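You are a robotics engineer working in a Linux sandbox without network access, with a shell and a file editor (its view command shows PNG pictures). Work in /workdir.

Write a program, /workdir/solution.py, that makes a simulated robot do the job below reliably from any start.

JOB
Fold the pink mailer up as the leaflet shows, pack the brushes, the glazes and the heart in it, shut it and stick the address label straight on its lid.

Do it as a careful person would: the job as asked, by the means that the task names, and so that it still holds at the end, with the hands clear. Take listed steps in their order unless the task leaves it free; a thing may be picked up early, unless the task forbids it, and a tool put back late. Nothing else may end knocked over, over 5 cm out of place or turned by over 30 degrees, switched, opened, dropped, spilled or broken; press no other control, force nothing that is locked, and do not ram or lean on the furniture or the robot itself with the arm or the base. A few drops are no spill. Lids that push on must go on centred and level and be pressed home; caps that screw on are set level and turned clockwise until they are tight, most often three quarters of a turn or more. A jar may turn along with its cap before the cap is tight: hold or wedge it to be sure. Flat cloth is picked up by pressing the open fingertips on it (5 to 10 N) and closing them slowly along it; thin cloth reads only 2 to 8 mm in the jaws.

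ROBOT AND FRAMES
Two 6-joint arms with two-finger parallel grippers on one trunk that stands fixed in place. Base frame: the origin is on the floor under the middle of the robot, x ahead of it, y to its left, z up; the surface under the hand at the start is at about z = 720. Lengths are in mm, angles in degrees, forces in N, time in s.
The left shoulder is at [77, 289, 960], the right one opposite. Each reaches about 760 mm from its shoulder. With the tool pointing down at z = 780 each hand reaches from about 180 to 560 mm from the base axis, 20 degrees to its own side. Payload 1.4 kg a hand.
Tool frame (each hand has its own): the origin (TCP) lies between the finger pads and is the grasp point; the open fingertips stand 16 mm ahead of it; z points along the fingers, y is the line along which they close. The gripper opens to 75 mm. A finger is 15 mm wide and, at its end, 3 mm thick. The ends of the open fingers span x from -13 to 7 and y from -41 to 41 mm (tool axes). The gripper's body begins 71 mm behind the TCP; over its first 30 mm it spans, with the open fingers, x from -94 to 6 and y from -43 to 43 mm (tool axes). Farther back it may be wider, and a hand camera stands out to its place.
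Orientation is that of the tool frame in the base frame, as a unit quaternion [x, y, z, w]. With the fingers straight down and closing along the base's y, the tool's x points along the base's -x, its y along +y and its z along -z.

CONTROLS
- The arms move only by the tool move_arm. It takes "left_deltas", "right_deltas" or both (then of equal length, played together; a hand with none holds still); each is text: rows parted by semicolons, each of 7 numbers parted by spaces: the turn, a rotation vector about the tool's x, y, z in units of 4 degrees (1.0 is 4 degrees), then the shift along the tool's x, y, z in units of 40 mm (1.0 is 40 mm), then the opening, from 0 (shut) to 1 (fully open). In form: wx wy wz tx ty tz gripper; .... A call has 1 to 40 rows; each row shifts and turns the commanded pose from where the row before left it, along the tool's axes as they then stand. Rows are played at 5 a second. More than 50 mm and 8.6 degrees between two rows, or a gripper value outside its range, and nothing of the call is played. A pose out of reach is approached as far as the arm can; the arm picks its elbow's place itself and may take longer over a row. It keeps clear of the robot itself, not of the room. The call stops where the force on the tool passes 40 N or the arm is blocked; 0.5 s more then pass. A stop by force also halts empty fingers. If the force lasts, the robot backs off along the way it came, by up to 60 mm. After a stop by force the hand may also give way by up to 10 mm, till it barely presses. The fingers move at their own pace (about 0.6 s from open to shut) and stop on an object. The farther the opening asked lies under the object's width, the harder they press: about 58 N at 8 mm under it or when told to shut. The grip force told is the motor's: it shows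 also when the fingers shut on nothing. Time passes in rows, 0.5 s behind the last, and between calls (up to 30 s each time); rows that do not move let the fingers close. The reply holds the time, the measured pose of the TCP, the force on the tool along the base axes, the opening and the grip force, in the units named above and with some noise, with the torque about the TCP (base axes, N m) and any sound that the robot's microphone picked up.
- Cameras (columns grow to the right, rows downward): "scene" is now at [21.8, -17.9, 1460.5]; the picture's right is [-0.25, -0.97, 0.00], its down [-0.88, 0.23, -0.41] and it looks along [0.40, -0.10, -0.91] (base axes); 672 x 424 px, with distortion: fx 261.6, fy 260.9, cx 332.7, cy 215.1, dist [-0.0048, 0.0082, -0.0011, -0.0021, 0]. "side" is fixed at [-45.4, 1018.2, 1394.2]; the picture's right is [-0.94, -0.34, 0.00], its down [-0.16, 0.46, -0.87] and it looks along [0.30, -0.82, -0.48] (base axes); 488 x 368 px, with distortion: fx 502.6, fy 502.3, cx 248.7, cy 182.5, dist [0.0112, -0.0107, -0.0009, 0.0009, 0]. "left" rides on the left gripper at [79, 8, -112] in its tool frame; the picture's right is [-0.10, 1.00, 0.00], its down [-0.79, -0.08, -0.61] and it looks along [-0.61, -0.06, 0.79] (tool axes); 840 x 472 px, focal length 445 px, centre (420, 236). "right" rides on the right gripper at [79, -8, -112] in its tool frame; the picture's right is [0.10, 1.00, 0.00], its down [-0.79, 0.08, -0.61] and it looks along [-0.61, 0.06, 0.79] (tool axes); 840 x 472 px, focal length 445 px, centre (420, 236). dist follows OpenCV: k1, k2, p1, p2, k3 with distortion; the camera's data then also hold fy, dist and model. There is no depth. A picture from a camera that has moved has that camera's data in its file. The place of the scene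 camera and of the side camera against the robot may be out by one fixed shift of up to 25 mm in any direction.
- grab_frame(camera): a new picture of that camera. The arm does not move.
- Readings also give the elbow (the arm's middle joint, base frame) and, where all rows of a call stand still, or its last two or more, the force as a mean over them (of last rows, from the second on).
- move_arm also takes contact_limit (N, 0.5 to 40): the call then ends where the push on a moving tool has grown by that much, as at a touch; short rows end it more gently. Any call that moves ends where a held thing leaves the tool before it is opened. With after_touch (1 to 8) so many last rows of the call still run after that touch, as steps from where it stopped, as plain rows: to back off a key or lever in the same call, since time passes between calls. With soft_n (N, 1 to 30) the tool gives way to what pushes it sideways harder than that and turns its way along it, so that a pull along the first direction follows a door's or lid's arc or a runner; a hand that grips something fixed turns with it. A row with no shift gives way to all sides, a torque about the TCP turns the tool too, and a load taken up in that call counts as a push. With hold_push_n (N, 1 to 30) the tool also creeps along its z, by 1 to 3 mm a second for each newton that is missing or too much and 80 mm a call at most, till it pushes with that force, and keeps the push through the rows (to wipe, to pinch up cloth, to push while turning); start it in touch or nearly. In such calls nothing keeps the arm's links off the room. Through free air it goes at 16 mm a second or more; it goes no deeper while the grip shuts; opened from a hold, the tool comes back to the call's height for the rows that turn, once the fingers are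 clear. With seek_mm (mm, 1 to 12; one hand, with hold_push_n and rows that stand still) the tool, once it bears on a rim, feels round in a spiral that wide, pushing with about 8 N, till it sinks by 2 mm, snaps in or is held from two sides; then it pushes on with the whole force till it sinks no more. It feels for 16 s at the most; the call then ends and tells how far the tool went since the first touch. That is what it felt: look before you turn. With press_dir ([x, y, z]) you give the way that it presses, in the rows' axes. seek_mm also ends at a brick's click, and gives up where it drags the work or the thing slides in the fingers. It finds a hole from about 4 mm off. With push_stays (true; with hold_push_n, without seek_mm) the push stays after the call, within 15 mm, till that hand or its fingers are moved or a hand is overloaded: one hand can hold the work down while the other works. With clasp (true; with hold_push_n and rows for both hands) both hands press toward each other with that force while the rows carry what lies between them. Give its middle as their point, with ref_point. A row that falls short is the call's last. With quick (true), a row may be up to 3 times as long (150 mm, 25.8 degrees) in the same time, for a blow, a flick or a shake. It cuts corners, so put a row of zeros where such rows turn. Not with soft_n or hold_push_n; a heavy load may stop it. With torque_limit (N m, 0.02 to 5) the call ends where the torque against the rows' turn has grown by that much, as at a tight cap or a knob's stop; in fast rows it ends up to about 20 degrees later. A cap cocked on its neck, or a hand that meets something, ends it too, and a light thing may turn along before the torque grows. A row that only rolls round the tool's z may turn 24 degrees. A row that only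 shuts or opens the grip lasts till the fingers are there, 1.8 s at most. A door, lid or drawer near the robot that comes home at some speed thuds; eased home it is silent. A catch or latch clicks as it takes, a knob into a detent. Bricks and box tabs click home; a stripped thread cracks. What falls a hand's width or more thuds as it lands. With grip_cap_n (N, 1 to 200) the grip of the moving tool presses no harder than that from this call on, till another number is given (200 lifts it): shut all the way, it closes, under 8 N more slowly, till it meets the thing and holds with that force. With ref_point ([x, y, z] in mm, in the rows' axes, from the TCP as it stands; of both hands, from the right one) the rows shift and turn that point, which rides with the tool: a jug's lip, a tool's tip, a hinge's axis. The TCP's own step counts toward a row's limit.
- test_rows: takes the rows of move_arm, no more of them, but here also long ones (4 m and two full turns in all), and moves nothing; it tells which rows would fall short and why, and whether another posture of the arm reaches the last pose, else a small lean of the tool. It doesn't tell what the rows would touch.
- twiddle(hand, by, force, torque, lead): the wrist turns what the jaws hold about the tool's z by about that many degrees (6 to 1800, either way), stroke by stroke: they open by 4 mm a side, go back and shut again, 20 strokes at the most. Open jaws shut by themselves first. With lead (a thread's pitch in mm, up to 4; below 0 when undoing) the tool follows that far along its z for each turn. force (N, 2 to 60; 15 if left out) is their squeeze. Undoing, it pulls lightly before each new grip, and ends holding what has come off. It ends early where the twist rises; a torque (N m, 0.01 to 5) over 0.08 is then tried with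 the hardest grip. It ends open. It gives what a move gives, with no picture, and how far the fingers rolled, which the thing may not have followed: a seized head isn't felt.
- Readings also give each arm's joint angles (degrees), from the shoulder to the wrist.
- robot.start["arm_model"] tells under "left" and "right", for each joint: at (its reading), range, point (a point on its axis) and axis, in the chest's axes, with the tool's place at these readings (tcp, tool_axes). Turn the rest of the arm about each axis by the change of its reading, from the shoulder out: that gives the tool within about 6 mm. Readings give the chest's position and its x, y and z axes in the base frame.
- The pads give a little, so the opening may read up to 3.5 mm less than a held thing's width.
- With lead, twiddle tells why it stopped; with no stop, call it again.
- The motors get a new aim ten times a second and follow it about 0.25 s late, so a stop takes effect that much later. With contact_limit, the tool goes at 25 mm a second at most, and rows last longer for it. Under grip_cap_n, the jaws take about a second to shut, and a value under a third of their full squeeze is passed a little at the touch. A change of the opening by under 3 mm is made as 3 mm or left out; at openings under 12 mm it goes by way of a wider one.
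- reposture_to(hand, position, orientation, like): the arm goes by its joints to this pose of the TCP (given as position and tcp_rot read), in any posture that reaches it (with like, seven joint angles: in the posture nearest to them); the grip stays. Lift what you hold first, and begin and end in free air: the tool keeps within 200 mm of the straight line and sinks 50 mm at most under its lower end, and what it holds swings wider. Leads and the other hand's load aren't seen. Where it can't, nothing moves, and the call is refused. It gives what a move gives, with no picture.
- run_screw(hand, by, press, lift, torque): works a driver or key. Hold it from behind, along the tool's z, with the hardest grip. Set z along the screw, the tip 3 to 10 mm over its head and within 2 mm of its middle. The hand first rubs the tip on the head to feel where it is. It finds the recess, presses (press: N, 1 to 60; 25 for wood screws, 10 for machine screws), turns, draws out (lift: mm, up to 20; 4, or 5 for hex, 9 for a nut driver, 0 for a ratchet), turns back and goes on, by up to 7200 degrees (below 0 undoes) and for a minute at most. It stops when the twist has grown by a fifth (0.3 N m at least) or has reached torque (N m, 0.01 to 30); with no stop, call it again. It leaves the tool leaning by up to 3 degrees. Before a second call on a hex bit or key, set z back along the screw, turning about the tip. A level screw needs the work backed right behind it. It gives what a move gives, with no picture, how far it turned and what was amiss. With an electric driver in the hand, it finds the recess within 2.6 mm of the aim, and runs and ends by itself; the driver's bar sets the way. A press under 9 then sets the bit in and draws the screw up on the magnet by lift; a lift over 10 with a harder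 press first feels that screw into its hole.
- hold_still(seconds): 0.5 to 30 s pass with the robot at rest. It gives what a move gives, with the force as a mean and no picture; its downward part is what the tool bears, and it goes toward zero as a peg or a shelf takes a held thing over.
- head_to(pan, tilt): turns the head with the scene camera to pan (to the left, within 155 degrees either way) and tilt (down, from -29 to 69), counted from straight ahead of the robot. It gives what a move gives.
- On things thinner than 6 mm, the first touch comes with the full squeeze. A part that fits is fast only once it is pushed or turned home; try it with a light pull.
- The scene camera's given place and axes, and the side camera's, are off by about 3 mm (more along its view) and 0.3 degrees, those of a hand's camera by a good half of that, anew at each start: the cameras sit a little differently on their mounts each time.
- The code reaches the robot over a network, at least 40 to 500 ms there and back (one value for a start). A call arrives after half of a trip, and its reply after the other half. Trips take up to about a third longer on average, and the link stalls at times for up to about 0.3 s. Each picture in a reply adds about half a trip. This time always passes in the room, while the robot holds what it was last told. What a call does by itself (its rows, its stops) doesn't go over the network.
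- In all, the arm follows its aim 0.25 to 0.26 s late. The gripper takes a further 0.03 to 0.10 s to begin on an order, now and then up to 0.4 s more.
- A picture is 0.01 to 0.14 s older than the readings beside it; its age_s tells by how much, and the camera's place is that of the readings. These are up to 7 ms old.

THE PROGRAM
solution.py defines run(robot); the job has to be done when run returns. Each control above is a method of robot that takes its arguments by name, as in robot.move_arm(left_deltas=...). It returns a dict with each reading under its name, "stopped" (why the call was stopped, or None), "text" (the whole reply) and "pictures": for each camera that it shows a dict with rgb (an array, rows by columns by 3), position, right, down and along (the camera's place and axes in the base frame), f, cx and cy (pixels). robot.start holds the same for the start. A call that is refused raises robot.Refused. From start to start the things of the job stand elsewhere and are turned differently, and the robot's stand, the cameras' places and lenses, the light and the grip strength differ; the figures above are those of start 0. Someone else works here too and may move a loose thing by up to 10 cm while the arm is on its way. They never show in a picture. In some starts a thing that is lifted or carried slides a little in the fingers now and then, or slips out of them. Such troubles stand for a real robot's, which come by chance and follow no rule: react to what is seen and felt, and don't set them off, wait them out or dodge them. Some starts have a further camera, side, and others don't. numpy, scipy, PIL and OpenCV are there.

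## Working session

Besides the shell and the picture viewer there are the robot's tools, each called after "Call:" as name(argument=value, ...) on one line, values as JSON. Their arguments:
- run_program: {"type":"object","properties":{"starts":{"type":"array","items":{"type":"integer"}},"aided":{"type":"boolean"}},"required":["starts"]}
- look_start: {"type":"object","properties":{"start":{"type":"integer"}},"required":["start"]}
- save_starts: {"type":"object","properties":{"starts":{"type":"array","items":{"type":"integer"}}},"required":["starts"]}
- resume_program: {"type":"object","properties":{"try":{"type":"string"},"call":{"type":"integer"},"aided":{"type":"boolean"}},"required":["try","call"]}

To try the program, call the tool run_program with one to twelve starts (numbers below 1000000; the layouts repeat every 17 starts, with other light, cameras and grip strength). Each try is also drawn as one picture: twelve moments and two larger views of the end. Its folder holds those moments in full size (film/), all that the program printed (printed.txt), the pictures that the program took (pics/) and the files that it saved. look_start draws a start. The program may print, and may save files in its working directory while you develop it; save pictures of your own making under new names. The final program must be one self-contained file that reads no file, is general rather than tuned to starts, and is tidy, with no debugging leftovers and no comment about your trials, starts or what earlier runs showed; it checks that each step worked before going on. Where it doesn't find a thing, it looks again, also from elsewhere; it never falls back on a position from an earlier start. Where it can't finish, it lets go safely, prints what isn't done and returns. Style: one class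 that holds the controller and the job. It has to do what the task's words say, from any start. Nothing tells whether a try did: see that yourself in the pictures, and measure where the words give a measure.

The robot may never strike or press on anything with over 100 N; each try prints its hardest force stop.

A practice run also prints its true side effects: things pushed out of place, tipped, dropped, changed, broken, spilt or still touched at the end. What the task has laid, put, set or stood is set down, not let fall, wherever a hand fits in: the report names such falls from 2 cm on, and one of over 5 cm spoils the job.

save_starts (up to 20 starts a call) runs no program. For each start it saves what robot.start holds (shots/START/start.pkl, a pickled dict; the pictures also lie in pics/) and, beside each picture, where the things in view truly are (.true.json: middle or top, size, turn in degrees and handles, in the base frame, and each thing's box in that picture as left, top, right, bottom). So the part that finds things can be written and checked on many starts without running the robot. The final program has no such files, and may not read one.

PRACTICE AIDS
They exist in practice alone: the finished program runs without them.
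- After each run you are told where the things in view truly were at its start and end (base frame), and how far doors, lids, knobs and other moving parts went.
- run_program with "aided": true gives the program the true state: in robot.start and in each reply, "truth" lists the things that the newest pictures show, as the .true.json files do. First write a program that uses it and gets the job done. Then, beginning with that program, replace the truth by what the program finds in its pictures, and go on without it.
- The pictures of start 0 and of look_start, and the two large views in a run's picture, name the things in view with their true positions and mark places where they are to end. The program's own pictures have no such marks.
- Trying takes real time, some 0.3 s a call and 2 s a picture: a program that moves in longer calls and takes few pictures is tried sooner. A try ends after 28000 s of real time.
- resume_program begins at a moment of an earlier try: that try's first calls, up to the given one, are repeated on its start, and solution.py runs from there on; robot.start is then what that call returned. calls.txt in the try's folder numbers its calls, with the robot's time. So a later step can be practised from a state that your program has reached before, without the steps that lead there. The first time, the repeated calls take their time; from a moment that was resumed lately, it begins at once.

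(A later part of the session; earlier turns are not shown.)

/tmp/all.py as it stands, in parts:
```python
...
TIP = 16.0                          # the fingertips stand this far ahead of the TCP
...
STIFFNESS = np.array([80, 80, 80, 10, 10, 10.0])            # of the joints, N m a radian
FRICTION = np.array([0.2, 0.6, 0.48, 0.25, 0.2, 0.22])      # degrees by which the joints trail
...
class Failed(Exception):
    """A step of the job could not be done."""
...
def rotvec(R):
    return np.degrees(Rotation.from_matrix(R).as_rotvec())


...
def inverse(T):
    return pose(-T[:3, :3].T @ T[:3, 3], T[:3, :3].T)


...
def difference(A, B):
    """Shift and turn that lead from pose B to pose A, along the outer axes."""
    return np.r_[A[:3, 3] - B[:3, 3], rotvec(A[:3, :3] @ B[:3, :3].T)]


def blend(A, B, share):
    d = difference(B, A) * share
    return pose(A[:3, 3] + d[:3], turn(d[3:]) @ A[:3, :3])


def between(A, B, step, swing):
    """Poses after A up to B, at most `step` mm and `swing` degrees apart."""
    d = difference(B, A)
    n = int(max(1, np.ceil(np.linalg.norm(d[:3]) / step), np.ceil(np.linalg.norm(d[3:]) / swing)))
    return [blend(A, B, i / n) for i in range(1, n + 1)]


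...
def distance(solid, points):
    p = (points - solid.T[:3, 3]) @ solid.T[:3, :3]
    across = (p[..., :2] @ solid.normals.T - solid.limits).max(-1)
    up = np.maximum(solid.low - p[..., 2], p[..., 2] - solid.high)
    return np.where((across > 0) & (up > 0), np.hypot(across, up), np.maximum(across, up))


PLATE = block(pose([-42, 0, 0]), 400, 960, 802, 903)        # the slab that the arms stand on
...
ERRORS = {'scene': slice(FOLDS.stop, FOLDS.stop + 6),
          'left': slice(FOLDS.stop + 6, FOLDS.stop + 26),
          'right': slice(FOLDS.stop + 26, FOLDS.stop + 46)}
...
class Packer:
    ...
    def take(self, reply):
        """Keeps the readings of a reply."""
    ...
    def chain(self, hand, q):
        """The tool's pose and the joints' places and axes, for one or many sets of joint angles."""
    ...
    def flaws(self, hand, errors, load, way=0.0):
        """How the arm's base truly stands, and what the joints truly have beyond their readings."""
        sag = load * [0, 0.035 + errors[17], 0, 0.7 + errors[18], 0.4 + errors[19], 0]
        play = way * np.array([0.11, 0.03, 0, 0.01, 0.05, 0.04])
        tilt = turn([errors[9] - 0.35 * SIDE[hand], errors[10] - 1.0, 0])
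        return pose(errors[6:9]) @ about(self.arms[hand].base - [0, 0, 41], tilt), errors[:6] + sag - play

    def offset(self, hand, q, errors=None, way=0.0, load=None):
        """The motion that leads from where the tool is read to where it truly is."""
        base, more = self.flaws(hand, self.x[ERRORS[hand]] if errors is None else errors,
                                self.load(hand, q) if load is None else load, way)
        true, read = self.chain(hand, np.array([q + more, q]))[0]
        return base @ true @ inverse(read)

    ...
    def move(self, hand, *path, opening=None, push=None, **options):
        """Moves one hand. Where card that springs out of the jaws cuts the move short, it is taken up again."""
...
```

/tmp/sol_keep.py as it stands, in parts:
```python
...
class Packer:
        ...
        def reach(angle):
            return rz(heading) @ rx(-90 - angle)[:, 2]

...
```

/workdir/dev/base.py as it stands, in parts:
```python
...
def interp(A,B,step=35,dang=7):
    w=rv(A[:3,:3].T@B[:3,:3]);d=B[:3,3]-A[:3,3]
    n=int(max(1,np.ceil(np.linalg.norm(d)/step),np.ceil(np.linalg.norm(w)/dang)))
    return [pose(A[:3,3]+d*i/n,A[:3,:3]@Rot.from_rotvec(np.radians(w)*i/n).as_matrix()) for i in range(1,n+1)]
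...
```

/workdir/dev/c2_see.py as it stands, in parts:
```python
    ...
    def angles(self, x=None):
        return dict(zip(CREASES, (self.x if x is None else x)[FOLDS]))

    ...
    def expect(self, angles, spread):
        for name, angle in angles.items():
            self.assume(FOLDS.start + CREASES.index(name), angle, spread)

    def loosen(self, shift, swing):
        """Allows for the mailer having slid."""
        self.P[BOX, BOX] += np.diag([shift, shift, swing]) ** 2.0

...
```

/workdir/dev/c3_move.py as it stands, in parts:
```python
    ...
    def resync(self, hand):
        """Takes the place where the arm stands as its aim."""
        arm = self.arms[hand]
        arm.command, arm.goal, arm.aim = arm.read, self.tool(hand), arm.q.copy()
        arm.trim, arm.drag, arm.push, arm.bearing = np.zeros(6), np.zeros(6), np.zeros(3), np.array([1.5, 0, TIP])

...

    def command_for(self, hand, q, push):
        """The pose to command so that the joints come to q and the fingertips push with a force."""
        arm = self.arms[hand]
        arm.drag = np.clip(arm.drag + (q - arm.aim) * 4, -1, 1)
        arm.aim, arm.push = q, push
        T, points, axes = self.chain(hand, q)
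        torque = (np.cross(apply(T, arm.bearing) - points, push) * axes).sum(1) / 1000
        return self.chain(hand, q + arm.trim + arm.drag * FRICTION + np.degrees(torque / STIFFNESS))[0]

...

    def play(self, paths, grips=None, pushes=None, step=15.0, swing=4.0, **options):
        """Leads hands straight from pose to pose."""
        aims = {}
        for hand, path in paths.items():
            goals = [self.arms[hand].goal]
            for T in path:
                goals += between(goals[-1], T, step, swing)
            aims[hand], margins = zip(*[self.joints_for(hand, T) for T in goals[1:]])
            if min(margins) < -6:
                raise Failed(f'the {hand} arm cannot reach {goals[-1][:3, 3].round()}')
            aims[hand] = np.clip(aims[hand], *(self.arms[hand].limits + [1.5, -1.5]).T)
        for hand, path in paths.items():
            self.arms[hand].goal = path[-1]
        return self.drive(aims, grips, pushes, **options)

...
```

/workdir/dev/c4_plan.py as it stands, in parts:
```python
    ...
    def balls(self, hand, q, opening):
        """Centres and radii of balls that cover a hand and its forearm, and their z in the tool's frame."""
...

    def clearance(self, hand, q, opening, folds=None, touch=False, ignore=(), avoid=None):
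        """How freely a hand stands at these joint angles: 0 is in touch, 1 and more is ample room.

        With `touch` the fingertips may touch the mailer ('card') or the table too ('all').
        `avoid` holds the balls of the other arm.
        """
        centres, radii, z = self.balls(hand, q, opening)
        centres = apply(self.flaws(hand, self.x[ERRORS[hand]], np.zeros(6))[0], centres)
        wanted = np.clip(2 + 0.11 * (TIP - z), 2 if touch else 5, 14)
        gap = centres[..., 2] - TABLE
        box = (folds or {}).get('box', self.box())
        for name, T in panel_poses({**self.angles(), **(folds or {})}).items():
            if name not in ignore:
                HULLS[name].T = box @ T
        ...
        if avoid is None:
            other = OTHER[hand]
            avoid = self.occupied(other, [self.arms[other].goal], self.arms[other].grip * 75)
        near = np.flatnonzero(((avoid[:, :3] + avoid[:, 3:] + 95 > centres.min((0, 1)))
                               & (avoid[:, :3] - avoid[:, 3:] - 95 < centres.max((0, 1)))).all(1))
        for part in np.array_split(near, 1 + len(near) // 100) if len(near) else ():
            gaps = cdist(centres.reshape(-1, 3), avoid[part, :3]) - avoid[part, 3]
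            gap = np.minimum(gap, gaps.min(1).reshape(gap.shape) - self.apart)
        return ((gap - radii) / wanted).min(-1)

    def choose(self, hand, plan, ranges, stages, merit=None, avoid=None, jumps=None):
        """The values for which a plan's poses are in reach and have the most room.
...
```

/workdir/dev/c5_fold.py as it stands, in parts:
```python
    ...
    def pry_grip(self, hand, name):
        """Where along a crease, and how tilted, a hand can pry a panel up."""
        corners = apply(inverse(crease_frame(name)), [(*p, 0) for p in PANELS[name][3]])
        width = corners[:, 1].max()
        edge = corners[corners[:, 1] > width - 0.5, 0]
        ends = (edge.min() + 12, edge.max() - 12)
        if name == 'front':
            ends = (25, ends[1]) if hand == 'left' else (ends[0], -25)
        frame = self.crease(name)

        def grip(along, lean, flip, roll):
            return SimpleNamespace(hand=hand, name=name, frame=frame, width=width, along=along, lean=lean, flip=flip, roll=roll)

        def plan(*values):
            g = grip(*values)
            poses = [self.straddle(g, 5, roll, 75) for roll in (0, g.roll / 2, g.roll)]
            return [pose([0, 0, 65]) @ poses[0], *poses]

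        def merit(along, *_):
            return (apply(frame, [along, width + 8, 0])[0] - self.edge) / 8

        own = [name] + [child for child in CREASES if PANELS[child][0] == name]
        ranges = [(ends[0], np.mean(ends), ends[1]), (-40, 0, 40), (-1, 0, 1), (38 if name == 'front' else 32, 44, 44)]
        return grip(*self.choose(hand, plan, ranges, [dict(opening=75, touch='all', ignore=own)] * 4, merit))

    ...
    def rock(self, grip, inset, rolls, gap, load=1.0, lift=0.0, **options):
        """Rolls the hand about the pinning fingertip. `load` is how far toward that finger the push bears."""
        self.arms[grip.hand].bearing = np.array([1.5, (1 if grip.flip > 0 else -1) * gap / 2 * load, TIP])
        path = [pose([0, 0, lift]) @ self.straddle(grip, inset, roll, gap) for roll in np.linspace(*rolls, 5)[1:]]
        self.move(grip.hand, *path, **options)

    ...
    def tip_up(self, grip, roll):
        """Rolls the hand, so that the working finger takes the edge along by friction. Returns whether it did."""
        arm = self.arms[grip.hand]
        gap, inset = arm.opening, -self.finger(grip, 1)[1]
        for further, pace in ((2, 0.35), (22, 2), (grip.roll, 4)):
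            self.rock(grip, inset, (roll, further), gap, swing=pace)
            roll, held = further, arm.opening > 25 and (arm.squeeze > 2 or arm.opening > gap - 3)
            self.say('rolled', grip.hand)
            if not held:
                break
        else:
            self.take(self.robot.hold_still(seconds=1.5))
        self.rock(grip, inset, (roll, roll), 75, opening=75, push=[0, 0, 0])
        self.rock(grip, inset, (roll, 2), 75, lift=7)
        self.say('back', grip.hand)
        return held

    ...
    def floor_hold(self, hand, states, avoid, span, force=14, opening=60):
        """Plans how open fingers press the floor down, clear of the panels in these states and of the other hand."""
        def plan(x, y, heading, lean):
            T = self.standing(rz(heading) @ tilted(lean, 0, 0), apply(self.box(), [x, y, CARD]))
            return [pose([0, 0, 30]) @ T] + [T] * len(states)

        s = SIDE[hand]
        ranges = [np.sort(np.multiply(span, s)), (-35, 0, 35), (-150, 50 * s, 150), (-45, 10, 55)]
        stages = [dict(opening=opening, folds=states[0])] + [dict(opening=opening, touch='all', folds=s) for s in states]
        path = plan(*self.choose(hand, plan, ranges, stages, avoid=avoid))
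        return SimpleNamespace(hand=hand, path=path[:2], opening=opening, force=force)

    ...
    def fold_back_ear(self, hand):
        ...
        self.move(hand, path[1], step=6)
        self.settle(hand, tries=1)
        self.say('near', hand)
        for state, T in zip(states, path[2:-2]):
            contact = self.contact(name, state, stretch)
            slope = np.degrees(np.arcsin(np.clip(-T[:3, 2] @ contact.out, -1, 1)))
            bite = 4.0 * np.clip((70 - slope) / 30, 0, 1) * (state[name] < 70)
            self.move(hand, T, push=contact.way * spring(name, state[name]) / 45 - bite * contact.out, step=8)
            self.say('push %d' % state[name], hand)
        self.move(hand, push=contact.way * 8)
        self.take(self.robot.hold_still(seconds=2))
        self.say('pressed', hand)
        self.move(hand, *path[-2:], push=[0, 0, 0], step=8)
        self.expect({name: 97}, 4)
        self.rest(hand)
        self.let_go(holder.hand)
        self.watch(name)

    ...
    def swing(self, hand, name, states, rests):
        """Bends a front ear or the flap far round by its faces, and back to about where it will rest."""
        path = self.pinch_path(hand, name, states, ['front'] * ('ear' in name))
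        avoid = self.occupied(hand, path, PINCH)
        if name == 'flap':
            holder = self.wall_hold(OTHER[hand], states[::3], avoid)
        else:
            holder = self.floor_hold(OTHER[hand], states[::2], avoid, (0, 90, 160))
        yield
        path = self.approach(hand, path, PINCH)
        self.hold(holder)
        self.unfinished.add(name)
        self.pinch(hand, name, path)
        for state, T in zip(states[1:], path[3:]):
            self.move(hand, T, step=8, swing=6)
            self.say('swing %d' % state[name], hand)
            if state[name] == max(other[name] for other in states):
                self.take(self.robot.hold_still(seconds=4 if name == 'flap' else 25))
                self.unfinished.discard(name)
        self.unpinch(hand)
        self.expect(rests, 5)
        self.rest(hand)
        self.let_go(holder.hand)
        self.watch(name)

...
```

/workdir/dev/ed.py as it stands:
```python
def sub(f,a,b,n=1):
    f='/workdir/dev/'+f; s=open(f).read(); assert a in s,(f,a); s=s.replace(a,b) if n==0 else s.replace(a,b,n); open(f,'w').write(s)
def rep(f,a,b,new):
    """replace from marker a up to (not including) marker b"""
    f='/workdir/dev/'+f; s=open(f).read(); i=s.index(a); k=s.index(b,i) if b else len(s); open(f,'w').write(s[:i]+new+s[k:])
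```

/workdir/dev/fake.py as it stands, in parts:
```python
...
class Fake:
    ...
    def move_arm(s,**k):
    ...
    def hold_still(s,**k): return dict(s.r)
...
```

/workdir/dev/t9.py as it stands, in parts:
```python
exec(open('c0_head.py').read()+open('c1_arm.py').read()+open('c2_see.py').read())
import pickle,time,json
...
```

```bash
cd /workdir; sed -n 100,222p runs/077_start36/log.txt | cut -c1-215 | grep -v "track "
```

```text
  gauge front expected -0 likely [40. 44.] range 1467
  gauge front expected 38 likely [40. 44.] range 1503
#157 t369 watched | box[331, 17, 722] y-75 t0 F38 lbe98 rbe99 | off [ 7.1 -3.4 -0.4]  
#157 t369 STEP bending the front by 38 degrees | box[331, 17, 722] y-75 t0 F38 lbe98 rbe99 | off [ 7.1 -3.4 -0.4]  
  rehearsed front left [338.1  13.6 -75.4] 1.03 False
#167 t389 heave l miss[3.5 1.1 0.5] F[ 0 -1 18] o45 | box[329, 16, 721] y-75 t0 F53
#169 t395 upright l miss[ 4.4 -4.8  0.6] F[-1 -3 17] o10 | F90
#172 t401 pried l miss[ 1.5  1.1 -1.8] F[ 0  0 -1] o75 | box[330, 16, 722] y-75 t0 F48
  gauge front expected 50 likely [52. 52.] range 1315
#174 t408 watched | box[330, 16, 722] y-75 t0 F48 lbe98 rbe99 | off [ 7.9 -2.8 -0.6]  
#174 t408 STEP bending the front by 38 degrees | box[330, 16, 722] y-75 t0 F48 lbe98 rbe99 | off [ 7.9 -2.8 -0.6]  
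MARK bending_the_front_by_38_degrees call 174 time 408 cpu 43
  rehearsed overfold left [337.9  13.2 -75.6] 1.21 False
#181 t424 pinched l miss[6.4 1.1 3.5] F[ 0 -1  2] o2 | box[332, 15, 722] y-74 t0 F88
#185 t520 over l miss[7.4 3.1 0.7] F[-1  0 10] o2 | box[332, 15, 721] y-75 t0 F139 lfe-6 rfe-6
  gauge front expected 74 likely [ 72. 108.] range 2740
#190 t533 watched | box[332, 15, 722] y-75 t0 F80 lbe98 rbe99 | off [ 6.6 -3.3  0.3] F-7 
#190 t533 STEP bending the front by 66 degrees | box[332, 15, 722] y-75 t0 F80 lbe98 rbe99 | off [ 6.6 -3.3  0.3] F-7 
MARK bending_the_front_by_66_degrees call 190 time 533 cpu 45
  rehearsed front ear left [338.6  11.7 -74.7] 1.03 False
#195 t551 holds r miss[ 1.1 -4.  -0.6] F[ 1 -1 19] o60 | 
#199 t557 pinched l miss[ 0.6 -0.6 -0.1] F[1 0 0] o2 | F85 lfe34
#200 t559 swing 70 l miss[-0.3 -0.6 -0.2] F[-1 -3  0] o2 | box[332, 15, 722] y-75 t1 lfe69
#201 t561 swing 100 l miss[-1.5  0.1 -0.3] F[-3 -2  0] o2 | box[332, 15, 722] y-75 t0 lfe98
#202 t562 swing 130 l miss[-1.4  0.5 -1.1] F[-2 -2  0] o2 | lfe128
#203 t564 swing 162 l miss[-1.5  1.9 -1.6] F[ 0 -1 -2] o2 | box[332, 15, 721] y-75 t0 lfe160
#205 t592 swing 125 l miss[-1.3  0.8 -1.5] F[ 3  0 -1] o2 | lfe124
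#206 t594 swing 94 l miss[-0.6  0.6 -1.5] F[ 1  2 -1] o2 | box[332, 15, 722] y-75 t0 lfe94
  gauge left front ear expected 94 likely [  0. 108.] range 2
#213 t608 watched | box[332, 15, 722] y-75 t0 F83 lfe94 lbe98 rbe99 | off [ 7.4 -3.2  0.2] F-8 
#213 t608 STEP bending the front ear by 80 degrees | box[332, 15, 722] y-75 t0 F83 lfe94 lbe98 rbe99 | off [ 7.4 -3.2  0.2] F-8 
  rehearsed front ear right [339.4  11.8 -74.8] 1.04 False
#218 t627 holds l miss[ 0.6 -0.   1. ] F[ 0  0 18] o60 | 
#222 t632 pinched r miss[-2.1  0.4 -0.9] F[ 1 -1  0] o2 | box[332, 15, 723] y-75 t1 F85 rfe35
#223 t634 swing 70 r miss[-2.3 -0.2 -2. ] F[ 1 -2  0] o2 | box[332, 15, 722] y-75 t0 F84 rfe69
#224 t636 swing 100 r miss[-1.4 -0.5 -3.2] F[ 1 -4 -2] o2 | rfe99
#225 t638 swing 130 r miss[-1.9 -0.8 -3.3] F[-3  2  1] o2 | box[332, 15, 721] y-75 t0 rfe129
#226 t639 swing 162 r miss[-1.8 -0.7 -4.4] F[-2  1 -2] o2 | box[332, 15, 722] y-75 t0 rfe161
#228 t667 swing 125 r miss[-2.6 -0.5 -2.9] F[ 1 -3 -2] o2 | rfe125 rbe98
#229 t669 swing 94 r miss[-2.4  0.3 -3.4] F[-2  2 -1] o2 | F85 rfe94
  gauge right front ear expected 94 likely [  0. 108.] range 0
#236 t684 watched | box[332, 15, 722] y-75 t0 F83 lfe94 lbe98 rfe94 rbe98 | off [ 7.3 -4.2  0.2] F-8 
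#236 t684 STEP bending the front ear by 80 degrees | box[332, 15, 722] y-75 t0 F83 lfe94 lbe98 rfe94 rbe98 | off [ 7.3 -4.2  0.2] F-8 
MARK bending_the_front_ear_by_80_degrees call 236 time 684 cpu 57
  rehearsed side left [339.3  10.8 -74.8] 1.05 False
#246 t704 shut l miss[-0.   0.7  1.2] F[-7 -1 26] o62 | box[333, 11, 722] y-75 t0
#247 t708 rolled l miss[-0.3  1.   0.4] F[-10   1  27] o61 | li3
#248 t711 rolled l miss[ 2.3  1.7 -0.8] F[-11  -2  25] o60 | lt1 li22
  !249 ['stopped in row 8 (left hand): the arm was blocked; the commanded pose is now the measured one']
  TROUBLE bending the inner by 9 degrees an arm was stopped: stopped in row 8 (left hand): the arm was blocked; the commanded pose is now the measured one move:888 play:881 drive:851 <genexpr>:851 send:865
  realign left [  4.6   2.6 -11.9]
  gauge left inner expected 0 likely [ 0. 36.] range 939
  gauge right inner expected 0 likely [ 0. 48.] range 748
#256 t725 watched | box[333, 11, 722] y-74 t0 F83 lfe94 lbe98 rfe94 rbe98 li18 | off [ 6.8 -2.8 -0.9] F-8 li-18 
#256 t725 STEP bending the inner by 9 degrees | box[333, 11, 722] y-74 t0 F83 lfe94 lbe98 rfe94 rbe98 li18 | off [ 6.8 -2.8 -0.9] F-8 li-18 
  rehearsed side left [339.8   8.2 -74.9] 1.04 False
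#266 t742 shut l miss[0.  1.6 1.2] F[-8  1 26] o60 | box[333, 10, 722] y-74 t0 li14
#267 t746 rolled l miss[ 0.2  2.3 -0.2] F[-10  -2  27] o58 | box[333, 10, 722] y-75 t0 li16
#268 t749 rolled l miss[ 3.3  2.6 -1.2] F[-9 -2 25] o58 | li37
#269 t751 rolled l miss[ 5.2  2.1 -4.2] F[-10  -4  26] o56 | box[333, 10, 722] y-74 t0 li59
  !270 ['stopped (left hand): the arm was blocked; the commanded pose is now the measured one']
  !271 ['left hand out of reach, approached as far as the arm can: row 4 (row 4: joint 4 at its end (1 is at the shoulder); short by 17.0 mm and 4.0 degrees)']
  TROUBLE bending the inner by 9 degrees an arm was stopped: out of reach move:888 play:881 drive:851 <genexpr>:851 send:865
  gauge left inner expected 0 likely [ 0. 40.] range 947
  gauge right inner expected 0 likely [ 0. 52.] range 739
#277 t761 watched | box[331, 12, 722] y-74 t0 F83 lfe94 lbe98 rfe94 rbe98 li26 | off [ 7.6 -3.2 -0.6] F-8 li-25 
#277 t761 STEP bending the inner by 9 degrees | box[331, 12, 722] y-74 t0 F83 lfe94 lbe98 rfe94 rbe98 li26 | off [ 7.6 -3.2 -0.6] F-8 li-25 
  rehearsed side left [338.6   8.8 -74.6] 1.08 False
#287 t782 shut l miss[1.8 4.  1.2] F[-8 -1 26] o56 | box[333, 9, 722] y-74 t0 li28
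#288 t786 rolled l miss[23.7  4.5 -1. ] F[-4 -4 23] o5 | li81
#290 t789 back l miss[ 0.1 -0.1 -0.5] F[ 0  0 -1] o75 | box[333, 6, 722] y-74 t0 li40
#298 t803 shut l miss[11.2  4.9  0.8] F[-6  2 24] o23 | box[332, 8, 722] y-74 t0 lt6 li62
#299 t807 rolled l miss[ 8.6  4.7 -0.4] F[-9 -2 24] o7 | lt14 li77
#301 t810 back l miss[ 1.6 -0.3  0.1] F[ 0  1 -1] o75 | box[332, 6, 722] y-74 t0 li40
#309 t825 shut l miss[13.3  3.3  0.7] F[-5 -2 24] o17 | box[338, -16, 722] y-74 t0 lt9 li76
#310 t829 rolled l miss[2.4 3.  0.1] F[-11  -1  26] o16 | box[339, -16, 722] y-74 t0 lt24 li68
#312 t832 back l miss[ 3.6  1.8 -0.1] F[ 1  1 -1] o75 | box[339, -19, 722] y-74 t0 lt8 li41
#313 t834 pried l miss[ 4.6  3.5 -1. ] F[-1  0 -1] o75 | 
  TROUBLE bending the inner by 9 degrees the left inner does not come off the table until_done:2281 perform:1225 lift_inner_wall:1368 start_fold:1363
  gauge left inner expected 7 likely [44. 60.] range 704
  gauge right inner expected 0 likely [ 0. 52.] range 745
  gauge left inner expected 52 likely [48. 56.] range 737
  gauge right inner expected 0 likely [ 0. 48.] range 728
#319 t842 watched | box[339, -19, 722] y-74 t0 F82 lfe94 lbe98 rfe94 rbe98 lt8 li41 | off [ 7.3 -4.1  0.1] F-8 lt-8 li+11 
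#319 t842 STEP bending the inner by 9 degrees | box[339, -19, 722] y-74 t0 F82 lfe94 lbe98 rfe94 rbe98 lt8 li41 | off [ 7.3 -4.1  0.1] F-8 lt-8 li+11 
  rehearsed side right [346.3 -23.1 -73.9] 1.08 False
#329 t862 shut r miss[-1.8  5.7 -0.4] F[ 6  0 28] o60 | box[339, -16, 722] y-74 t0 F83
#330 t866 rolled r miss[-0.8  5.6 -1.3] F[ 9 -1 26] o60 | ri4
#331 t869 rolled r miss[-2.9  5.2 -2.9] F[ 9 -4 26] o59 | ri23
#332 t871 rolled r miss[-4.4  4.  -5.4] F[ 9 -4 27] o58 | ri45
#335 t878 back r miss[-1.8 -2.5 -1.4] F[ 0 -1  0] o75 | box[337, -16, 722] y-74 t0 ri20
#336 t880 pried r miss[-1.5  0.1 -1.8] F[-1  1  0] o75 | 
#337 t884 STEP bending the inner by 9 degrees | box[337, -16, 722] y-74 t0 F82 lfe94 lbe98 rfe94 rbe98 lt8 li40 ri20 | off [ 9.7 -7.3  0.3] F-8 lt-8 li+11 ri-4 
MARK bending_the_inner_by_9_degrees call 337 time 884 cpu 64
  rehearsed back left [346.7 -23.3 -73.7] 1.09 False
  realign left [-0.4  7.9  5.4]
#343 t900 holds r miss[ 0.8 -4.9 -1.3] F[ 1 -5 20] o60 | rt-5 ri4
#347 t904 pinched l miss[ 2.1 -2.7  0.4] F[-3 -2  0] o2 | lbe92
#348 t909 raised l miss[ 0.9 -1.  -0.5] F[1 3 0] o2 | B63 rt-4
  gauge back expected 30 likely [24. 32.] range 1804
#353 t918 watched | box[337, -16, 721] y-74 t0 F83 B29 lfe94 lbe92 rfe94 rbe98 lt8 li40 ri11 | off [ 7.4 -3.8 -0.7] F-8 lt-8 li+9 
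#353 t918 STEP roll | box[337, -16, 721] y-74 t0 F83 B29 lfe94 lbe92 rfe94 rbe98 lt8 li40 ri11 | off [ 7.4 -3.8 -0.7] F-8 lt-8 li+9 
MARK wall2 call 353 time 918 cpu 69
```

```bash
cd /workdir/dev; cat > /tmp/e2.py <<'E'
from ed import *
rep('c3_move.py','    def command_for(','    def play(','''    def strain(self, hand, q, push, bearing=(1.5, 0, TIP)):
        """By how many degrees the joints give when a point of the hand pushes with a force."""
        T, points, axes = self.chain(hand, q)
        levers = (T[..., :3, :3] @ bearing + T[..., :3, 3])[..., None, :] - points
        return np.degrees((np.cross(levers, push) * axes).sum(-1) / 1000 / STIFFNESS)

    def command_for(self, hand, q, push):
        """The pose to command so that the joints come to q and the fingertips push with a force."""
        arm = self.arms[hand]
        arm.drag = np.clip(arm.drag + (q - arm.aim) * 4, -1, 1)
        arm.aim, arm.push = q, push
        return self.chain(hand, q + arm.trim + arm.drag * FRICTION + self.strain(hand, q, push, arm.bearing))[0]

    def drive(self, aims, grips=None, pushes=None, ramp=False, **options):
        """Leads the arms through lists of joint angles; all begin and end together. Returns whether they got there."""
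        pushes = {hand: (pushes or {}).get(hand, self.arms[hand].push) for hand in aims}
        count = max(max(len(qs), int(np.linalg.norm(pushes[hand] - self.arms[hand].push) / 3.5)) for hand, qs in aims.items())
        stations = {}
        for hand, qs in aims.items():
            arm, grip = self.arms[hand], (grips or {}).get(hand, self.arms[hand].grip)
            qs = np.array([arm.aim, *qs])
            qs = np.array([np.interp(np.linspace(0, 1, count + 1), np.linspace(0, 1, len(qs)), q) for q in qs.T]).T
            stations[hand] = [
                SimpleNamespace(command=self.command_for(hand, q, push) if k else arm.command, aim=q, push=push, grip=opening)
                for k, (q, push, opening) in enumerate(zip(qs, np.linspace(arm.push, pushes[hand], count + 1),
                                                           np.linspace(arm.grip if ramp else grip, grip, count + 1)))]
            arm.grip = grip
        rows = {hand: stations[hand][:1] for hand in aims}
        for k in range(count):
            parts = max(len(between(way[k].command, way[k + 1].command, 45, 8)) for way in stations.values())
            for hand, way in stations.items():
                rows[hand] += [SimpleNamespace(**{**vars(way[k + 1]), 'command': blend(way[k].command, way[k + 1].command, share)})
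                               for share in np.arange(1, parts + 1) / parts]
        return all(self.send({hand: way[k:k + 41] for hand, way in rows.items()}, **options)
                   for k in range(0, len(rows[next(iter(aims))]) - 1, 40))

    def send(self, ways, firm=True, **options):
        """Plays one call. A stop makes the measured pose the commanded one; a row that falls short is the call's last."""
        deltas = {}
        for hand, way in ways.items():
            steps = [(inverse(a.command) @ b.command, b.grip) for a, b in zip(way, way[1:])]
            deltas[hand + '_deltas'] = '; '.join(
                ' '.join(f'{v:.5f}' for v in (*rotvec(D[:3, :3]) / 4, *D[:3, 3] / 40, grip)) for D, grip in steps)
        self.take(self.robot.move_arm(**deltas, **options))
        text, stopped = self.reply['text'], self.reply['stopped']
        self.clicks += text.count('click')
        self.apart = min(self.apart + 12 * ('the other arm' in text), 66)
        short, there = re.search(r'(left|right) hand out of reach.*?row (\\d+).*?short by ([\\d.]+) mm', text), not stopped
        for hand, way in ways.items():
            arm = self.arms[hand]
            arm.command = way[-1].command
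            if stopped:
                self.resync(hand)
            elif short:
                a, b = way[int(short[2]) - 1:][:2]
                lacking = float(short[3]) * (hand == short[1]) / max(np.linalg.norm(difference(b.command, a.command)[:3]), 1)
                arm.command, arm.push = blend(b.command, a.command, min(lacking, 1.2)), a.push
                if np.abs(arm.aim - a.aim).max() > 2.5:
                    arm.aim, arm.goal, there = a.aim, self.offset(hand, a.aim) @ self.chain(hand, a.aim)[0], False
        if firm and not there and 'left the tool' not in text:
            raise Failed('an arm was stopped: ' + str(stopped or 'out of reach'))
        return there

''')
sub('c4_plan.py','''    def clearance(self, hand, q, opening, folds=None, touch=False, ignore=(), avoid=None):''','''    def clearance(self, hand, q, opening, folds=None, touch=False, ignore=(), avoid=None, force=0):''')
sub('c4_plan.py','''        `avoid` holds the balls of the other arm.
''','''        `avoid` holds the balls of the other arm. To press down with a `force`, the arm needs room to be commanded further.
''')
sub('c4_plan.py','''        return ((gap - radii) / wanted).min(-1)
''','''        room = ((gap - radii) / wanted).min(-1)
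        if force:
            q = q - self.flaws(hand, self.x[ERRORS[hand]], np.zeros(6))[1] + self.strain(hand, q, (0, 0, -force))
            margin = np.minimum(q - self.arms[hand].limits[:, 0], self.arms[hand].limits[:, 1] - q).min(-1)
            gap = (distance(PLATE, self.balls(hand, q, opening)[0]) - radii).min(-1) - 5
            spare = np.minimum(margin, gap) / 8
            room = np.minimum(room, np.maximum(spare, 0.4 + 0.03 * spare))
        return room
''')
sub('c5_fold.py',"""        return grip(*self.choose(hand, plan, ranges, [dict(opening=75, touch='all', ignore=own)] * 4, merit))""",
"""        stages = [dict(opening=75, touch='all', ignore=own, force=force) for force in (0, 26, 0, 26)]
        return grip(*self.choose(hand, plan, ranges, stages, merit))""")
sub('c5_fold.py',"""        ranges = [(ends[0], np.mean(ends), ends[1]), (-40, 0, 40), (-1, 0, 1), (38 if name == 'front' else 32, 44, 44)]""",
"""        ranges = [(ends[0], np.mean(ends), ends[1]), (-40, 0, 40), (-1, 0, 1),
                  {'front': (38, 44, 44), 'inner': (32, 38, 40), 'ear': (32, 44, 44)}[name.split()[-1]]]""")
sub('c5_fold.py',"""        stages = [dict(opening=opening, folds=states[0])] + [dict(opening=opening, touch='all', folds=s) for s in states]
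""","""        stages = [dict(opening=opening, folds=states[0])] + [dict(opening=opening, touch='all', folds=s) for s in states]
        stages[1]['force'] = force
""")
E
PYTHONPATH=. python3 /tmp/e2.py; grep -n "def \|\.send(\|command_for" c3_move.py; grep -n "send(\|command_for\|\.command" c[4-9]*.py fake.py | head; cat fake.py | head -80
```

```text
4:    def resync(self, hand):
10:    def realign(self, hand):
18:    def strain(self, hand, q, push, bearing=(1.5, 0, TIP)):
24:    def command_for(self, hand, q, push):
31:    def drive(self, aims, grips=None, pushes=None, ramp=False, **options):
41:                SimpleNamespace(command=self.command_for(hand, q, push) if k else arm.command, aim=q, push=push, grip=opening)
51:        return all(self.send({hand: way[k:k + 41] for hand, way in rows.items()}, **options)
54:    def send(self, ways, firm=True, **options):
81:    def play(self, paths, grips=None, pushes=None, step=15.0, swing=4.0, **options):
96:    def move(self, hand, *path, opening=None, push=None, **options):
108:    def miss(self, hand):
112:    def settle(self, *hands, within=1.0, tries=3):
"""offline stand-in robot: ideal kinematics, no physics; for syntax/planner checks"""
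import pickle,json,glob,sys,time,os
exec(compile(''.join(open(f).read() for f in sorted(glob.glob('/workdir/dev/c[0-9]_*.py')))+open('/workdir/dev/harness.py').read(),'/tmp/all.py','exec'))
open('/tmp/all.py','w').write(''.join(open(f).read() for f in sorted(glob.glob('/workdir/dev/c[0-9]_*.py')))+open('/workdir/dev/harness.py').read())
class Fake:
    Refused=RuntimeError
    def __init__(s,n):
        s.start=pickle.load(open(f'/workdir/shots/{n}/start.pkl','rb')); s.r=dict(s.start); s.j=Packer(s); s.rows=0; s.width={h:0 for h in HANDS}
        s.T={h:s.j.arms[h].read for h in HANDS}; s.things={}
        for f in glob.glob(f'/workdir/shots/{n}/pics/*.true.json'):
            for t in json.load(open(f))['things']: s.things[t['name']]=t
    def move_arm(s,**k):
        n=0
        for h in HANDS:
            if h+'_deltas' in k:
                rows=k[h+'_deltas'].split(';'); n=len(rows)
                for row in rows:
                    v=np.array(row.split(),float); assert np.linalg.norm(v[:3])*4<8.6 and np.linalg.norm(v[3:6])*40<50
                    s.T[h]=s.T[h]@pose(v[3:6]*40,turn(v[:3]*4))
                q=s.j.solve(h,s.T[h])[0]
                s.r.update({h+'_joint angles':list(np.insert(q,2,0)),h+'_position':s.T[h][:3,3],h+'_tcp_rot':Rotation.from_matrix(s.T[h][:3,:3]).as_quat(),h+'_opening':max(v[6]*75,s.width[h])})
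        s.r.update(stopped=None,text='',time=s.r['time']+n*0.2+0.9); return dict(s.r)
    def hold_still(s,**k): return dict(s.r)
    def head_to(s,**k): return dict(s.r)
    def grab_frame(s,**k): return {}
class Dry(Dev):
    KEEP=False
    def shot(s,n): return None
    def realign(s,h): pass
    def settle(s,*a,**k): pass
    def track(s,c,**k): return True
    def gauge(s,*a): return False
    def misfit(s,c): return 0 if c is None else Packer.misfit(s,c)
    def heave(s,g): return True
    def overfold_front(s,h):
        g=super().overfold_front(h); next(g); yield; s.holding(h,2.5,next,g,None)
    def say(s,tag,*h):
        if tag.startswith('STEP'): log(tag,'t%d'%s.reply['time'],'cpu %d'%(time.process_time()-s.t0),s.x[:3])
    def lab(s,*a): pass
    def mark(s,n): pass
    def pry(s,g): return True
    def seat(s,h): return True
    def miss(s,h): return np.zeros(3)
    def seek(s,cam,name,*a): s.keep(name,s.place_of(name)); return True
    def spot_label_old(s,h):
        p=s.places['label'][:3,3]; s.look(h,p,0.25*unit((p-s.arms[h].base)*[1,1,0])-[0,0,1],(130,170,260))
    def locate(s,cam,name,frame,*a): return 1.0,frame
    def holding(s,h,w,f,*a):
        s.robot.r.width[h]=w
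        try: return f(*a)
        finally: s.robot.r.width[h]=0
    def pinch(s,h,n,p): return s.holding(h,2.5,super().pinch,h,n,p)
    def roll(s,h):
        g=super().roll(h); next(g); yield; s.holding(h,10,next,g,None)
    def pack(s,h,n):
        g=super().pack(h,n); next(g); yield; s.holding(h,GOODS[n].width,next,g,None)
    def survey(j):
        T=j.robot.r.things; j.play({h:[j.rest_pose(h)] for h in HANDS}); t=T['pink mailer']
        j.x[:3]=*t['centre'][:2],t['yaw']
        if j.WORLD: j.things,j.places,j.edge=j.WORLD['things'],j.WORLD['places'],j.WORLD['edge']; j.x=j.WORLD['x']
def offline(n):
    j=Dry.make(Fake(n)); j.t0=time.process_time(); f=f'/workdir/dev/worlds/{n}.pkl'
    j.WORLD=pickle.load(open(f,'rb')) if os.path.exists(f) else None
    return j
```

```bash
cd /workdir/dev; cat > /tmp/e3.py <<'E'
from ed import *
sub('c2_see.py','''    def loosen(self, shift, swing):''','''    def bent(self, name, peak):
        """A crease that has been bent this far keeps a good part of it, even if the step is broken off."""
        self.expect({name: max(self.angles()[name], 0.6 * peak - 3)}, 6)

    def loosen(self, shift, swing):''')
sub('c5_fold.py','''            if not held:
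                break
        else:
            self.take(self.robot.hold_still(seconds=1.5))
        self.rock(grip, inset, (roll, roll), 75, opening=75, push=[0, 0, 0])
''','''            if not held:
                break
            self.bent(grip.name, roll)
        else:
            self.take(self.robot.hold_still(seconds=1.5))
        self.rock(grip, inset, (roll, roll), 75, opening=75, push=[0, 0, 0], firm=False)
''')
sub('c5_fold.py','''            self.say('push %d' % state[name], hand)
''','''            self.bent(name, state[name])
            self.say('push %d' % state[name], hand)
''')
sub('c5_fold.py','''            self.move(hand, T, step=8, swing=6)
            self.say('swing %d' % state[name], hand)
            if state[name] == max(other[name] for other in states):
                self.take(self.robot.hold_still(seconds=4 if name == 'flap' else 25))
                self.unfinished.discard(name)
''','''            self.move(hand, T, step=8, swing=6, firm=name in self.unfinished)
            self.bent(name, state[name])
            self.say('swing %d' % state[name], hand)
            if state[name] == max(other[name] for other in states):
                self.take(self.robot.hold_still(seconds=4 if name == 'flap' else 25))
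                self.unfinished.discard(name)
''')
E
PYTHONPATH=. python3 /tmp/e3.py; cat c6_lid.py c7_pack.py
```

```text
    # ------------------------------------------------------------ the lid

    def fold_wing(self, hand):
        """One finger curls a wing forward; the other one then backs the lid, and the two overfold the crease."""
        s, name = SIDE[hand], hand + ' wing'
        frame = self.crease(name) @ pose(R=rz(90 * s))      # x to the right, y up the lid, z toward the tray
        # The wing's angle, the front fingertip's place outside the crease and before the lid, the opening.
        curl = [(0, 36, -14, 20), (10, 36, 12, 30), (35, 30, 34, 45), (60, 19, 42, 55), (90, 0, 40, 52),
                (112, -15, 32, 42), (132, -26, 25, 30), (155, -31, 14.5, 17)]

        def plan(height, lean, askew):
            R = rx(-90) @ rz(90 - 90 * s + s * askew) @ ry(lean) @ DOWN
            poses = [frame @ pose([s * out, 122 + height, ahead], R) @ pose([-7, s * gap / 2, -TIP])
                     for _, out, ahead, gap in curl]
            return [pose(frame[:3, :3] @ [s * 30, 30, -5]) @ poses[0], *poses, pose(frame[:3, :3] @ [s * 50, 20, 0]) @ poses[3]]

        stages = [dict(opening=gap, touch='card', folds={name: angle}, ignore=[name, 'lid'])
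                  for angle, _, _, gap in (curl[0], *curl, curl[3])]
        path = plan(*self.choose(hand, plan, [(58, 64, 72), (42, 55, 70), (-4, 2, 18)], stages))
        hold = OTHER[hand], [{}, {name: 90}, {name: 150}], self.occupied(hand, path, 50)
        holder = self.wall_hold(*hold) if self.stowed else self.floor_hold(*hold, (-10, 25, 60), 19, 30)
        yield
        path = self.approach(hand, path, curl[0][3])
        self.hold(holder)
        for T, (angle, _, _, gap) in zip(path[1:], curl):
            self.move(hand, T, opening=gap, ramp=True, push=frame[:3, 0] * -s * 1.5 * (angle > 50), step=7, firm=False)
            if angle in (0, 155):
                self.settle(hand, within=2, tries=1)
            self.say('wing %d' % angle, hand)
        self.take(self.robot.hold_still(seconds=8))
        self.unfinished.discard(name)
        self.say('held', hand)
        for k in (6, 5, 4):
            self.move(hand, path[1 + k], opening=curl[k][3], ramp=True, push=[0, 0, 0], step=10, firm=False)
        self.move(hand, path[-1], step=12)
        self.expect({name: 88}, 10)
        self.rest(hand)
        self.let_go(holder.hand)
        self.watch(name)

    def fold_flap(self, hand):
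        states = ((20, 0), (50, -16), (75, -32), (100, -48), (122, -60), (148, -72), (118, -55), (85, -38))
        return self.swing(hand, 'flap', [{'flap': flap, 'lid': lid} for flap, lid in states], {'flap': 81, 'lid': -32})

    def shut_lid(self, hand):
        """Takes lid and flap between the jaws, bends the flap in past the front wall and presses the lid home."""
        s, open_at = SIDE[hand], 90 - self.angles()['lid']

        def heading(angle):
            return np.array([0, -np.cos(np.radians(angle)), np.sin(np.radians(angle))])

        def spots(rise, bend):
            """The crease of the flap, and where the fingertips bear on the lid and on the flap."""
            edge = np.array([0, 59, 64.25]) + 114.5 * heading(rise)
            return (edge, edge - (27 if rise < 40 else 22) * heading(rise) + CARD / 2 * heading(rise + 90),
                    edge + 32 * heading(rise - bend) + CARD / 2 * heading(rise - bend + 90))

        steps = []      # the rear fingertip's place, the hand's lean toward the front, the opening, the creases
        for rise, behind in ((open_at, 12), ((open_at + 82) / 2, 2), (82, 1)) if open_at > 75 else ():
            steps.append((spots(rise, 80)[0] + 22 * heading(-100) + [0, behind, 0], 8, 75, rise, 80))
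        steps += [(spots(rise, 80)[1], lean, 75, rise, 80) for rise, lean in ((64, -2), (50, -6), (38, 0))
                  if rise < max(open_at + 8, 40)]
        for rise, bend in ((38, 88), (38, 101), (37, 113), (36, 124), (28, 123), (22, 118), (18, 114)):
            _, rear, front = spots(rise, bend)
            lean = np.degrees(np.arctan2(*(rear - front)[:0:-1]))
            steps.append((rear, lean, np.linalg.norm(rear - front), rise, bend))
        steps += [(spots(rise, 90)[1], lean, gap, rise, 98)
                  for rise, lean, gap in ((16, 18, 50), (14, 4, 62), (8, 2, 64), (1, 2, 64))]

        def plan(across, outward):
            poses = [self.box() @ pose(rear + [s * across, 0, 0], rx(lean) @ ry(s * outward) @ rz(90 + 90 * s) @ DOWN)
                     @ pose([-1.5, s * gap / 2, -TIP]) for rear, lean, gap, _, _ in steps]
            return [poses[0] @ pose([0, 0, -70]), *poses]

        stages = [dict(opening=gap, touch='card', folds={'lid': 90 - rise, 'flap': bend}, ignore=['lid', 'flap'])
                  for _, _, gap, rise, bend in (steps[0], *steps)]
        path = plan(*self.choose(hand, plan, [(10, 30, 45), (0, 20, 35)], stages))
        holder = self.wall_hold(OTHER[hand], [stage['folds'] for stage in stages[1::3]], self.occupied(hand, path[::2], 75))
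        if self.handles():
            self.label_plan('right')    # the mailer cannot be slid once it is shut
        yield
        path = self.approach(hand, path, 75)
        self.hold(holder)
        for k, (_, _, gap, rise, bend) in enumerate(steps, 1):
            push = heading(rise - 90) * np.interp(rise, (50, 110), (2.5, 0)) + heading(rise - bend - 90) * (bend - 80) / 16 * (rise > 17)
            self.move(hand, path[k], opening=gap, ramp=True, step=7, firm=False, push=self.box()[:3, :3] @ push)
            if rise == open_at or 17 < rise < 40:
                self.settle(hand, within=2, tries=2)
            self.say('shut %d %d' % (rise, bend), hand)
            if bend == 80 and np.linalg.norm(self.miss(hand)) > 19:
                self.move(hand, *path[k - 1::-1], push=[0, 0, 0], firm=False)
                self.unfinished |= {side + ' wing' for side in HANDS}
                raise Failed('a wing catches on its wall')
        self.move(hand, push=[0, 0, -12])
        self.say('pressed', hand)
        self.move(hand, push=[0, 0, 0])
        self.move(hand, pose([0, 0, 55]) @ self.arms[hand].goal, step=10)
        self.expect(SHUT, 3)
        self.let_go(holder.hand)
        self.check_lid(hand)

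    def check_lid(self, hand):
        """Sees from the side how far the lid is down."""
        self.rest(hand)
        for hand in (hand, OTHER[hand]):
            with suppress(Failed):
                cam = self.look(hand, apply(self.box(), [0, 0, 70]), self.box()[:3, :3] @ [-SIDE[hand], 0, -0.6], (200, 240, 330))
                self.rest(hand)
                if self.refit(cam, ['lid', 'flap']):
                    self.say('lid checked')
                    return
        self.watch('lid')

    # ------------------------------------------------------------ packing

    def lies_behind(self, name, line):
        """Whether a thing was last seen in the tray, behind a line and clear of where the wings come down."""
        if name not in self.stowed:
            return False
        good = GOODS[name]
        outline = disc(good.length / 2) if name == 'heart' else oblong(good.length, good.width - 2)
        X, Y, _ = apply(self.stowed[name], np.c_[outline, 0 * outline[:, 0]]).T
        return np.abs(X).max() < 86 and line < Y.min() and Y.max() < 64

    def find(self, hand, name):
        """Seeks a thing that is not where it was, with a hand's camera: first where the head sees its like."""
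        self.rest(hand)
        last, tray = self.place_of(name)[:3, 3], self.box()[:3, 3]
        points = [last, tray, (last + tray) / 2, *(last + rz(angle) @ [110, 0, 0] for angle in (0, 120, 240))]
        if self.seek(self.watch(), name, 330, 180):
            points.insert(0, self.places[name][:3, 3])
        for point in points:
            with suppress(Failed):
                if self.seek(self.look_down(hand, point, OVERVIEW), name, 130, 180, point):
                    return
        self.keep(name, pose(last, self.places[name][:3, :3]))
        raise Failed(f'the {name} cannot be found')

    @staticmethod
    def grip_on(good, lean, roll, flip):
        """The tool's pose in the frame of a thing's top, with the fingertips just above what it lies on."""
        grip = pose([good.handle, 0, 0], rx(roll) @ rz(180 * (flip > 0)) @ ry(-lean) @ DOWN) @ pose([1, 0, 6 - TIP])
        tips = apply(grip, [(x, y * (good.width / 2 + 5), TIP) for x in (-4, 7) for y in (-1, 1)])
        return pose([0, 0, 3.5 - good.height - tips[:, 2].min()]) @ grip

    def wide_for(self, name):
        """The opening with which the fingers come down over a thing."""
        return min(GOODS[name].width + (12 if name in self.stowed else 22), 75)

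    def carry_plan(self, hand, name, target, ranges, merit=None, first=0):
        """The grip on a thing, and its next place, that suit both the picking up and, from stage 3, the setting down."""
        good, wide, start = GOODS[name], self.wide_for(name), self.place_of(name)

        def plan(*values):
            grip = self.grip_on(good, *values[:3])
            A, B = start @ grip, target(*values[3:]) @ grip
            return [A @ VIEW, pose([0, 0, 30]) @ A, A, pose([0, 0, 85]) @ B, B][first:]

        stages = [dict(opening=wide), dict(opening=wide, ignore=[name]),
                  dict(opening=wide, touch='all', ignore=[name, 'board', 'floor']),
                  dict(opening=good.width), dict(opening=good.width + 7, touch='all', ignore=['floor', name])]
        ranges = [(-45, 15, 65), (-28, 0, 28), (-1, 0, 1), *ranges]
        values = self.choose(hand, plan, ranges, stages[first:], merit, jumps=(0, -1))
        self.planned = self.box()
        return self.grip_on(good, *values[:3]), target(*values[3:])

    def pack_plan(self, hand, name, first=0):
        """How a thing is carried into the tray."""
        good, row = GOODS[name], GOODS[name].row
        if name == 'heart':
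            row += np.clip(self.stowed['glazes'][1, 3] - GOODS['glazes'].end + 1, -5, 0)

        def target(around):
            return self.box() @ pose([0, row, CARD + good.height], rz(good.yaw + 180 * (around > 0)))

        return self.carry_plan(hand, name, target, [(-1, 0, 1)], first=first)

    def fetch_plan(self, hand, name):
        """How a thing is carried to a free and handy place on the table."""
        good = GOODS[name]
        solids = [block(self.box(), 200, 122, 0, 65), *(solid for key, solid in self.things.items() if key != name)]
        rim = rim_points(oblong(good.length, good.width), 10)[0] - [0, 0, good.height - 3]

        def target(x, y, yaw):
            return pose([x, -SIDE[hand] * y, TABLE + good.height], rz(yaw))

        def merit(*values):
            points = apply(target(*values[3:]), rim)
            return min(points[:, 0].min() - self.edge, *(distance(solid, points).min() - 15 for solid in solids)) / 25

        return self.carry_plan(hand, name, target, [(350, 420, 500), (60, 220, 460), (-180, 0, 180)], merit)

    def pick(self, hand, name, make_plan):
        """Picks a thing up from where the hand's camera sees it. Returns the grip on it and its next place."""
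        arm, good = self.arms[hand], GOODS[name]
        for _ in range(5):
            grip, place = make_plan(hand, name)
            planned = self.place_of(name)
            self.go(hand, planned @ grip @ VIEW, self.wide_for(name))
            if not self.seek(self.shot(hand), name, 35, 18):
                self.find(hand, name)
                raise Failed(f'the {name} had moved')
            if np.abs(difference(self.places[name], planned)).max() < 14:
                break
        T = self.places[name] @ grip
        self.move(hand, pose([0, 0, 24]) @ T, step=10)
        self.settle(hand, tries=2)
        self.move(hand, T, step=6)
        self.settle(hand, tries=1)
        self.move(hand, opening=0, grip_cap_n=12)
        self.say('gripped', hand)
        if not -6 < arm.opening - good.width < 5:
            raise Failed(f'the fingers missed the {name}')
        self.things.pop(name, None)
        along = np.linspace(-1, 1, 7) * (good.length - good.width) / 2
        arm.cargo = np.c_[apply(inverse(grip), [(x, 0, -good.height / 2) for x in along]), np.full(7, good.width / 2)]
        self.move(hand, pose([0, 0, 30]) @ T, step=8)
        return grip, place

    def put(self, hand, name, T):
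        """Sets down what a hand has carried to above a pose."""
        arm, good = self.arms[hand], GOODS[name]
        self.say('carried', hand)
        if arm.opening < good.width - 8:
            raise Failed(f'the {name} slipped out of the fingers')
        self.move(hand, pose([0, 0, 24]) @ T, step=10)
        self.settle(hand, tries=2)
        self.move(hand, T, step=5)
        self.move(hand, push=[0, 0, -2])
        self.say('set', hand)
        self.move(hand, opening=good.width + 7, push=[0, 0, 0], grip_cap_n=200)
        arm.cargo = np.zeros((0, 4))
        self.move(hand, pose([0, 0, 24]) @ T, step=6)

    def fetch(self, hand, name):
        """Moves a thing to a handier place first, unless one grip suits both where it lies and the tray."""
        self.room = 9.0
        with suppress(Failed):
            self.pack_plan(hand, name)
            if self.room > 0.45:
                return
        grip, place = self.pick(hand, name, self.fetch_plan)
        self.go(hand, pose([0, 0, 50]) @ place @ grip)
        self.put(hand, name, place @ grip)
        self.keep(name, place)

    def inspect(self, hand, name):
        """Raises a hand out of the tray and sees where a thing has come to lie."""
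        self.move(hand, pose([0, 0, 65]) @ self.arms[hand].goal, step=12)
        cam = self.look_down(hand, self.place_of(name)[:3, 3], OVERVIEW)
        if not (self.refit(cam, ()) and self.seek(cam, name, 30, 18)):
            self.find(hand, name)
        self.say('packed')

    def pack(self, hand, name):
        """Sets a thing down in the tray, where the hand has room."""
        self.pack_plan(hand, name, first=3 * (name not in self.stowed))
        yield
        self.fetch(hand, name)
        grip, place = self.pick(hand, name, self.pack_plan)
        T = self.approach(hand, [pose([0, 0, z]) @ place @ grip for z in (85, 0)], None)[1]
        self.put(hand, name, T)
        self.keep(name, T @ inverse(grip))
        self.inspect(hand, name)

    def nudge_back(self, hand, name):
        """Pushes a thing in the tray back into its row: with shut fingers, which open for the last of the way."""
        good, lies = GOODS[name], self.stowed[name]
        X, Y = lies[:2, 3]
        first = Y - (good.width / 2 + 8 * abs(lies[1, 0])) / abs(lies[0, 0]) - 12
        last = good.end - good.width / 2 - 4
        spread = 2 * max(last - max(first, 10), 0)

        def plan(lean, roll, flip):
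            R = self.box()[:3, :3] @ rx(roll) @ rz(180 * (flip > 0)) @ ry(-lean) @ DOWN
            near, far = (self.standing(R, apply(self.box(), [X, y, CARD + 4 + gap / 2 * abs(np.sin(np.radians(roll)))]))
                         for y, gap in ((first, 0), (last - spread / 2, spread)))
            return [pose([0, 0, 85]) @ near, near, far]

        stages = [dict(opening=0), *(dict(opening=gap, touch='all', ignore=['floor']) for gap in (0, spread))]
        path = plan(*self.choose(hand, plan, [(-45, 15, 45), (-10, 0, 14 if spread else 30), (-1, 0, 1)], stages))
        yield
        path = self.approach(hand, path, 0)
        self.move(hand, pose([0, 0, 20]) @ path[1], step=10)
        self.settle(hand, tries=2)
        self.move(hand, path[1], step=6)
        if self.miss(hand)[2] < 8:
            self.move(hand, path[2], opening=spread, ramp=True, step=4)
            self.settle(hand, tries=1)
            self.say('nudged', hand)
            self.move(hand, pose(self.box()[:3, :3] @ [0, -6, 2]) @ path[2], step=6)
            self.stowed[name] = pose([X, good.end, lies[2, 3]])
        self.leeway += 2
        self.inspect(hand, name)
```

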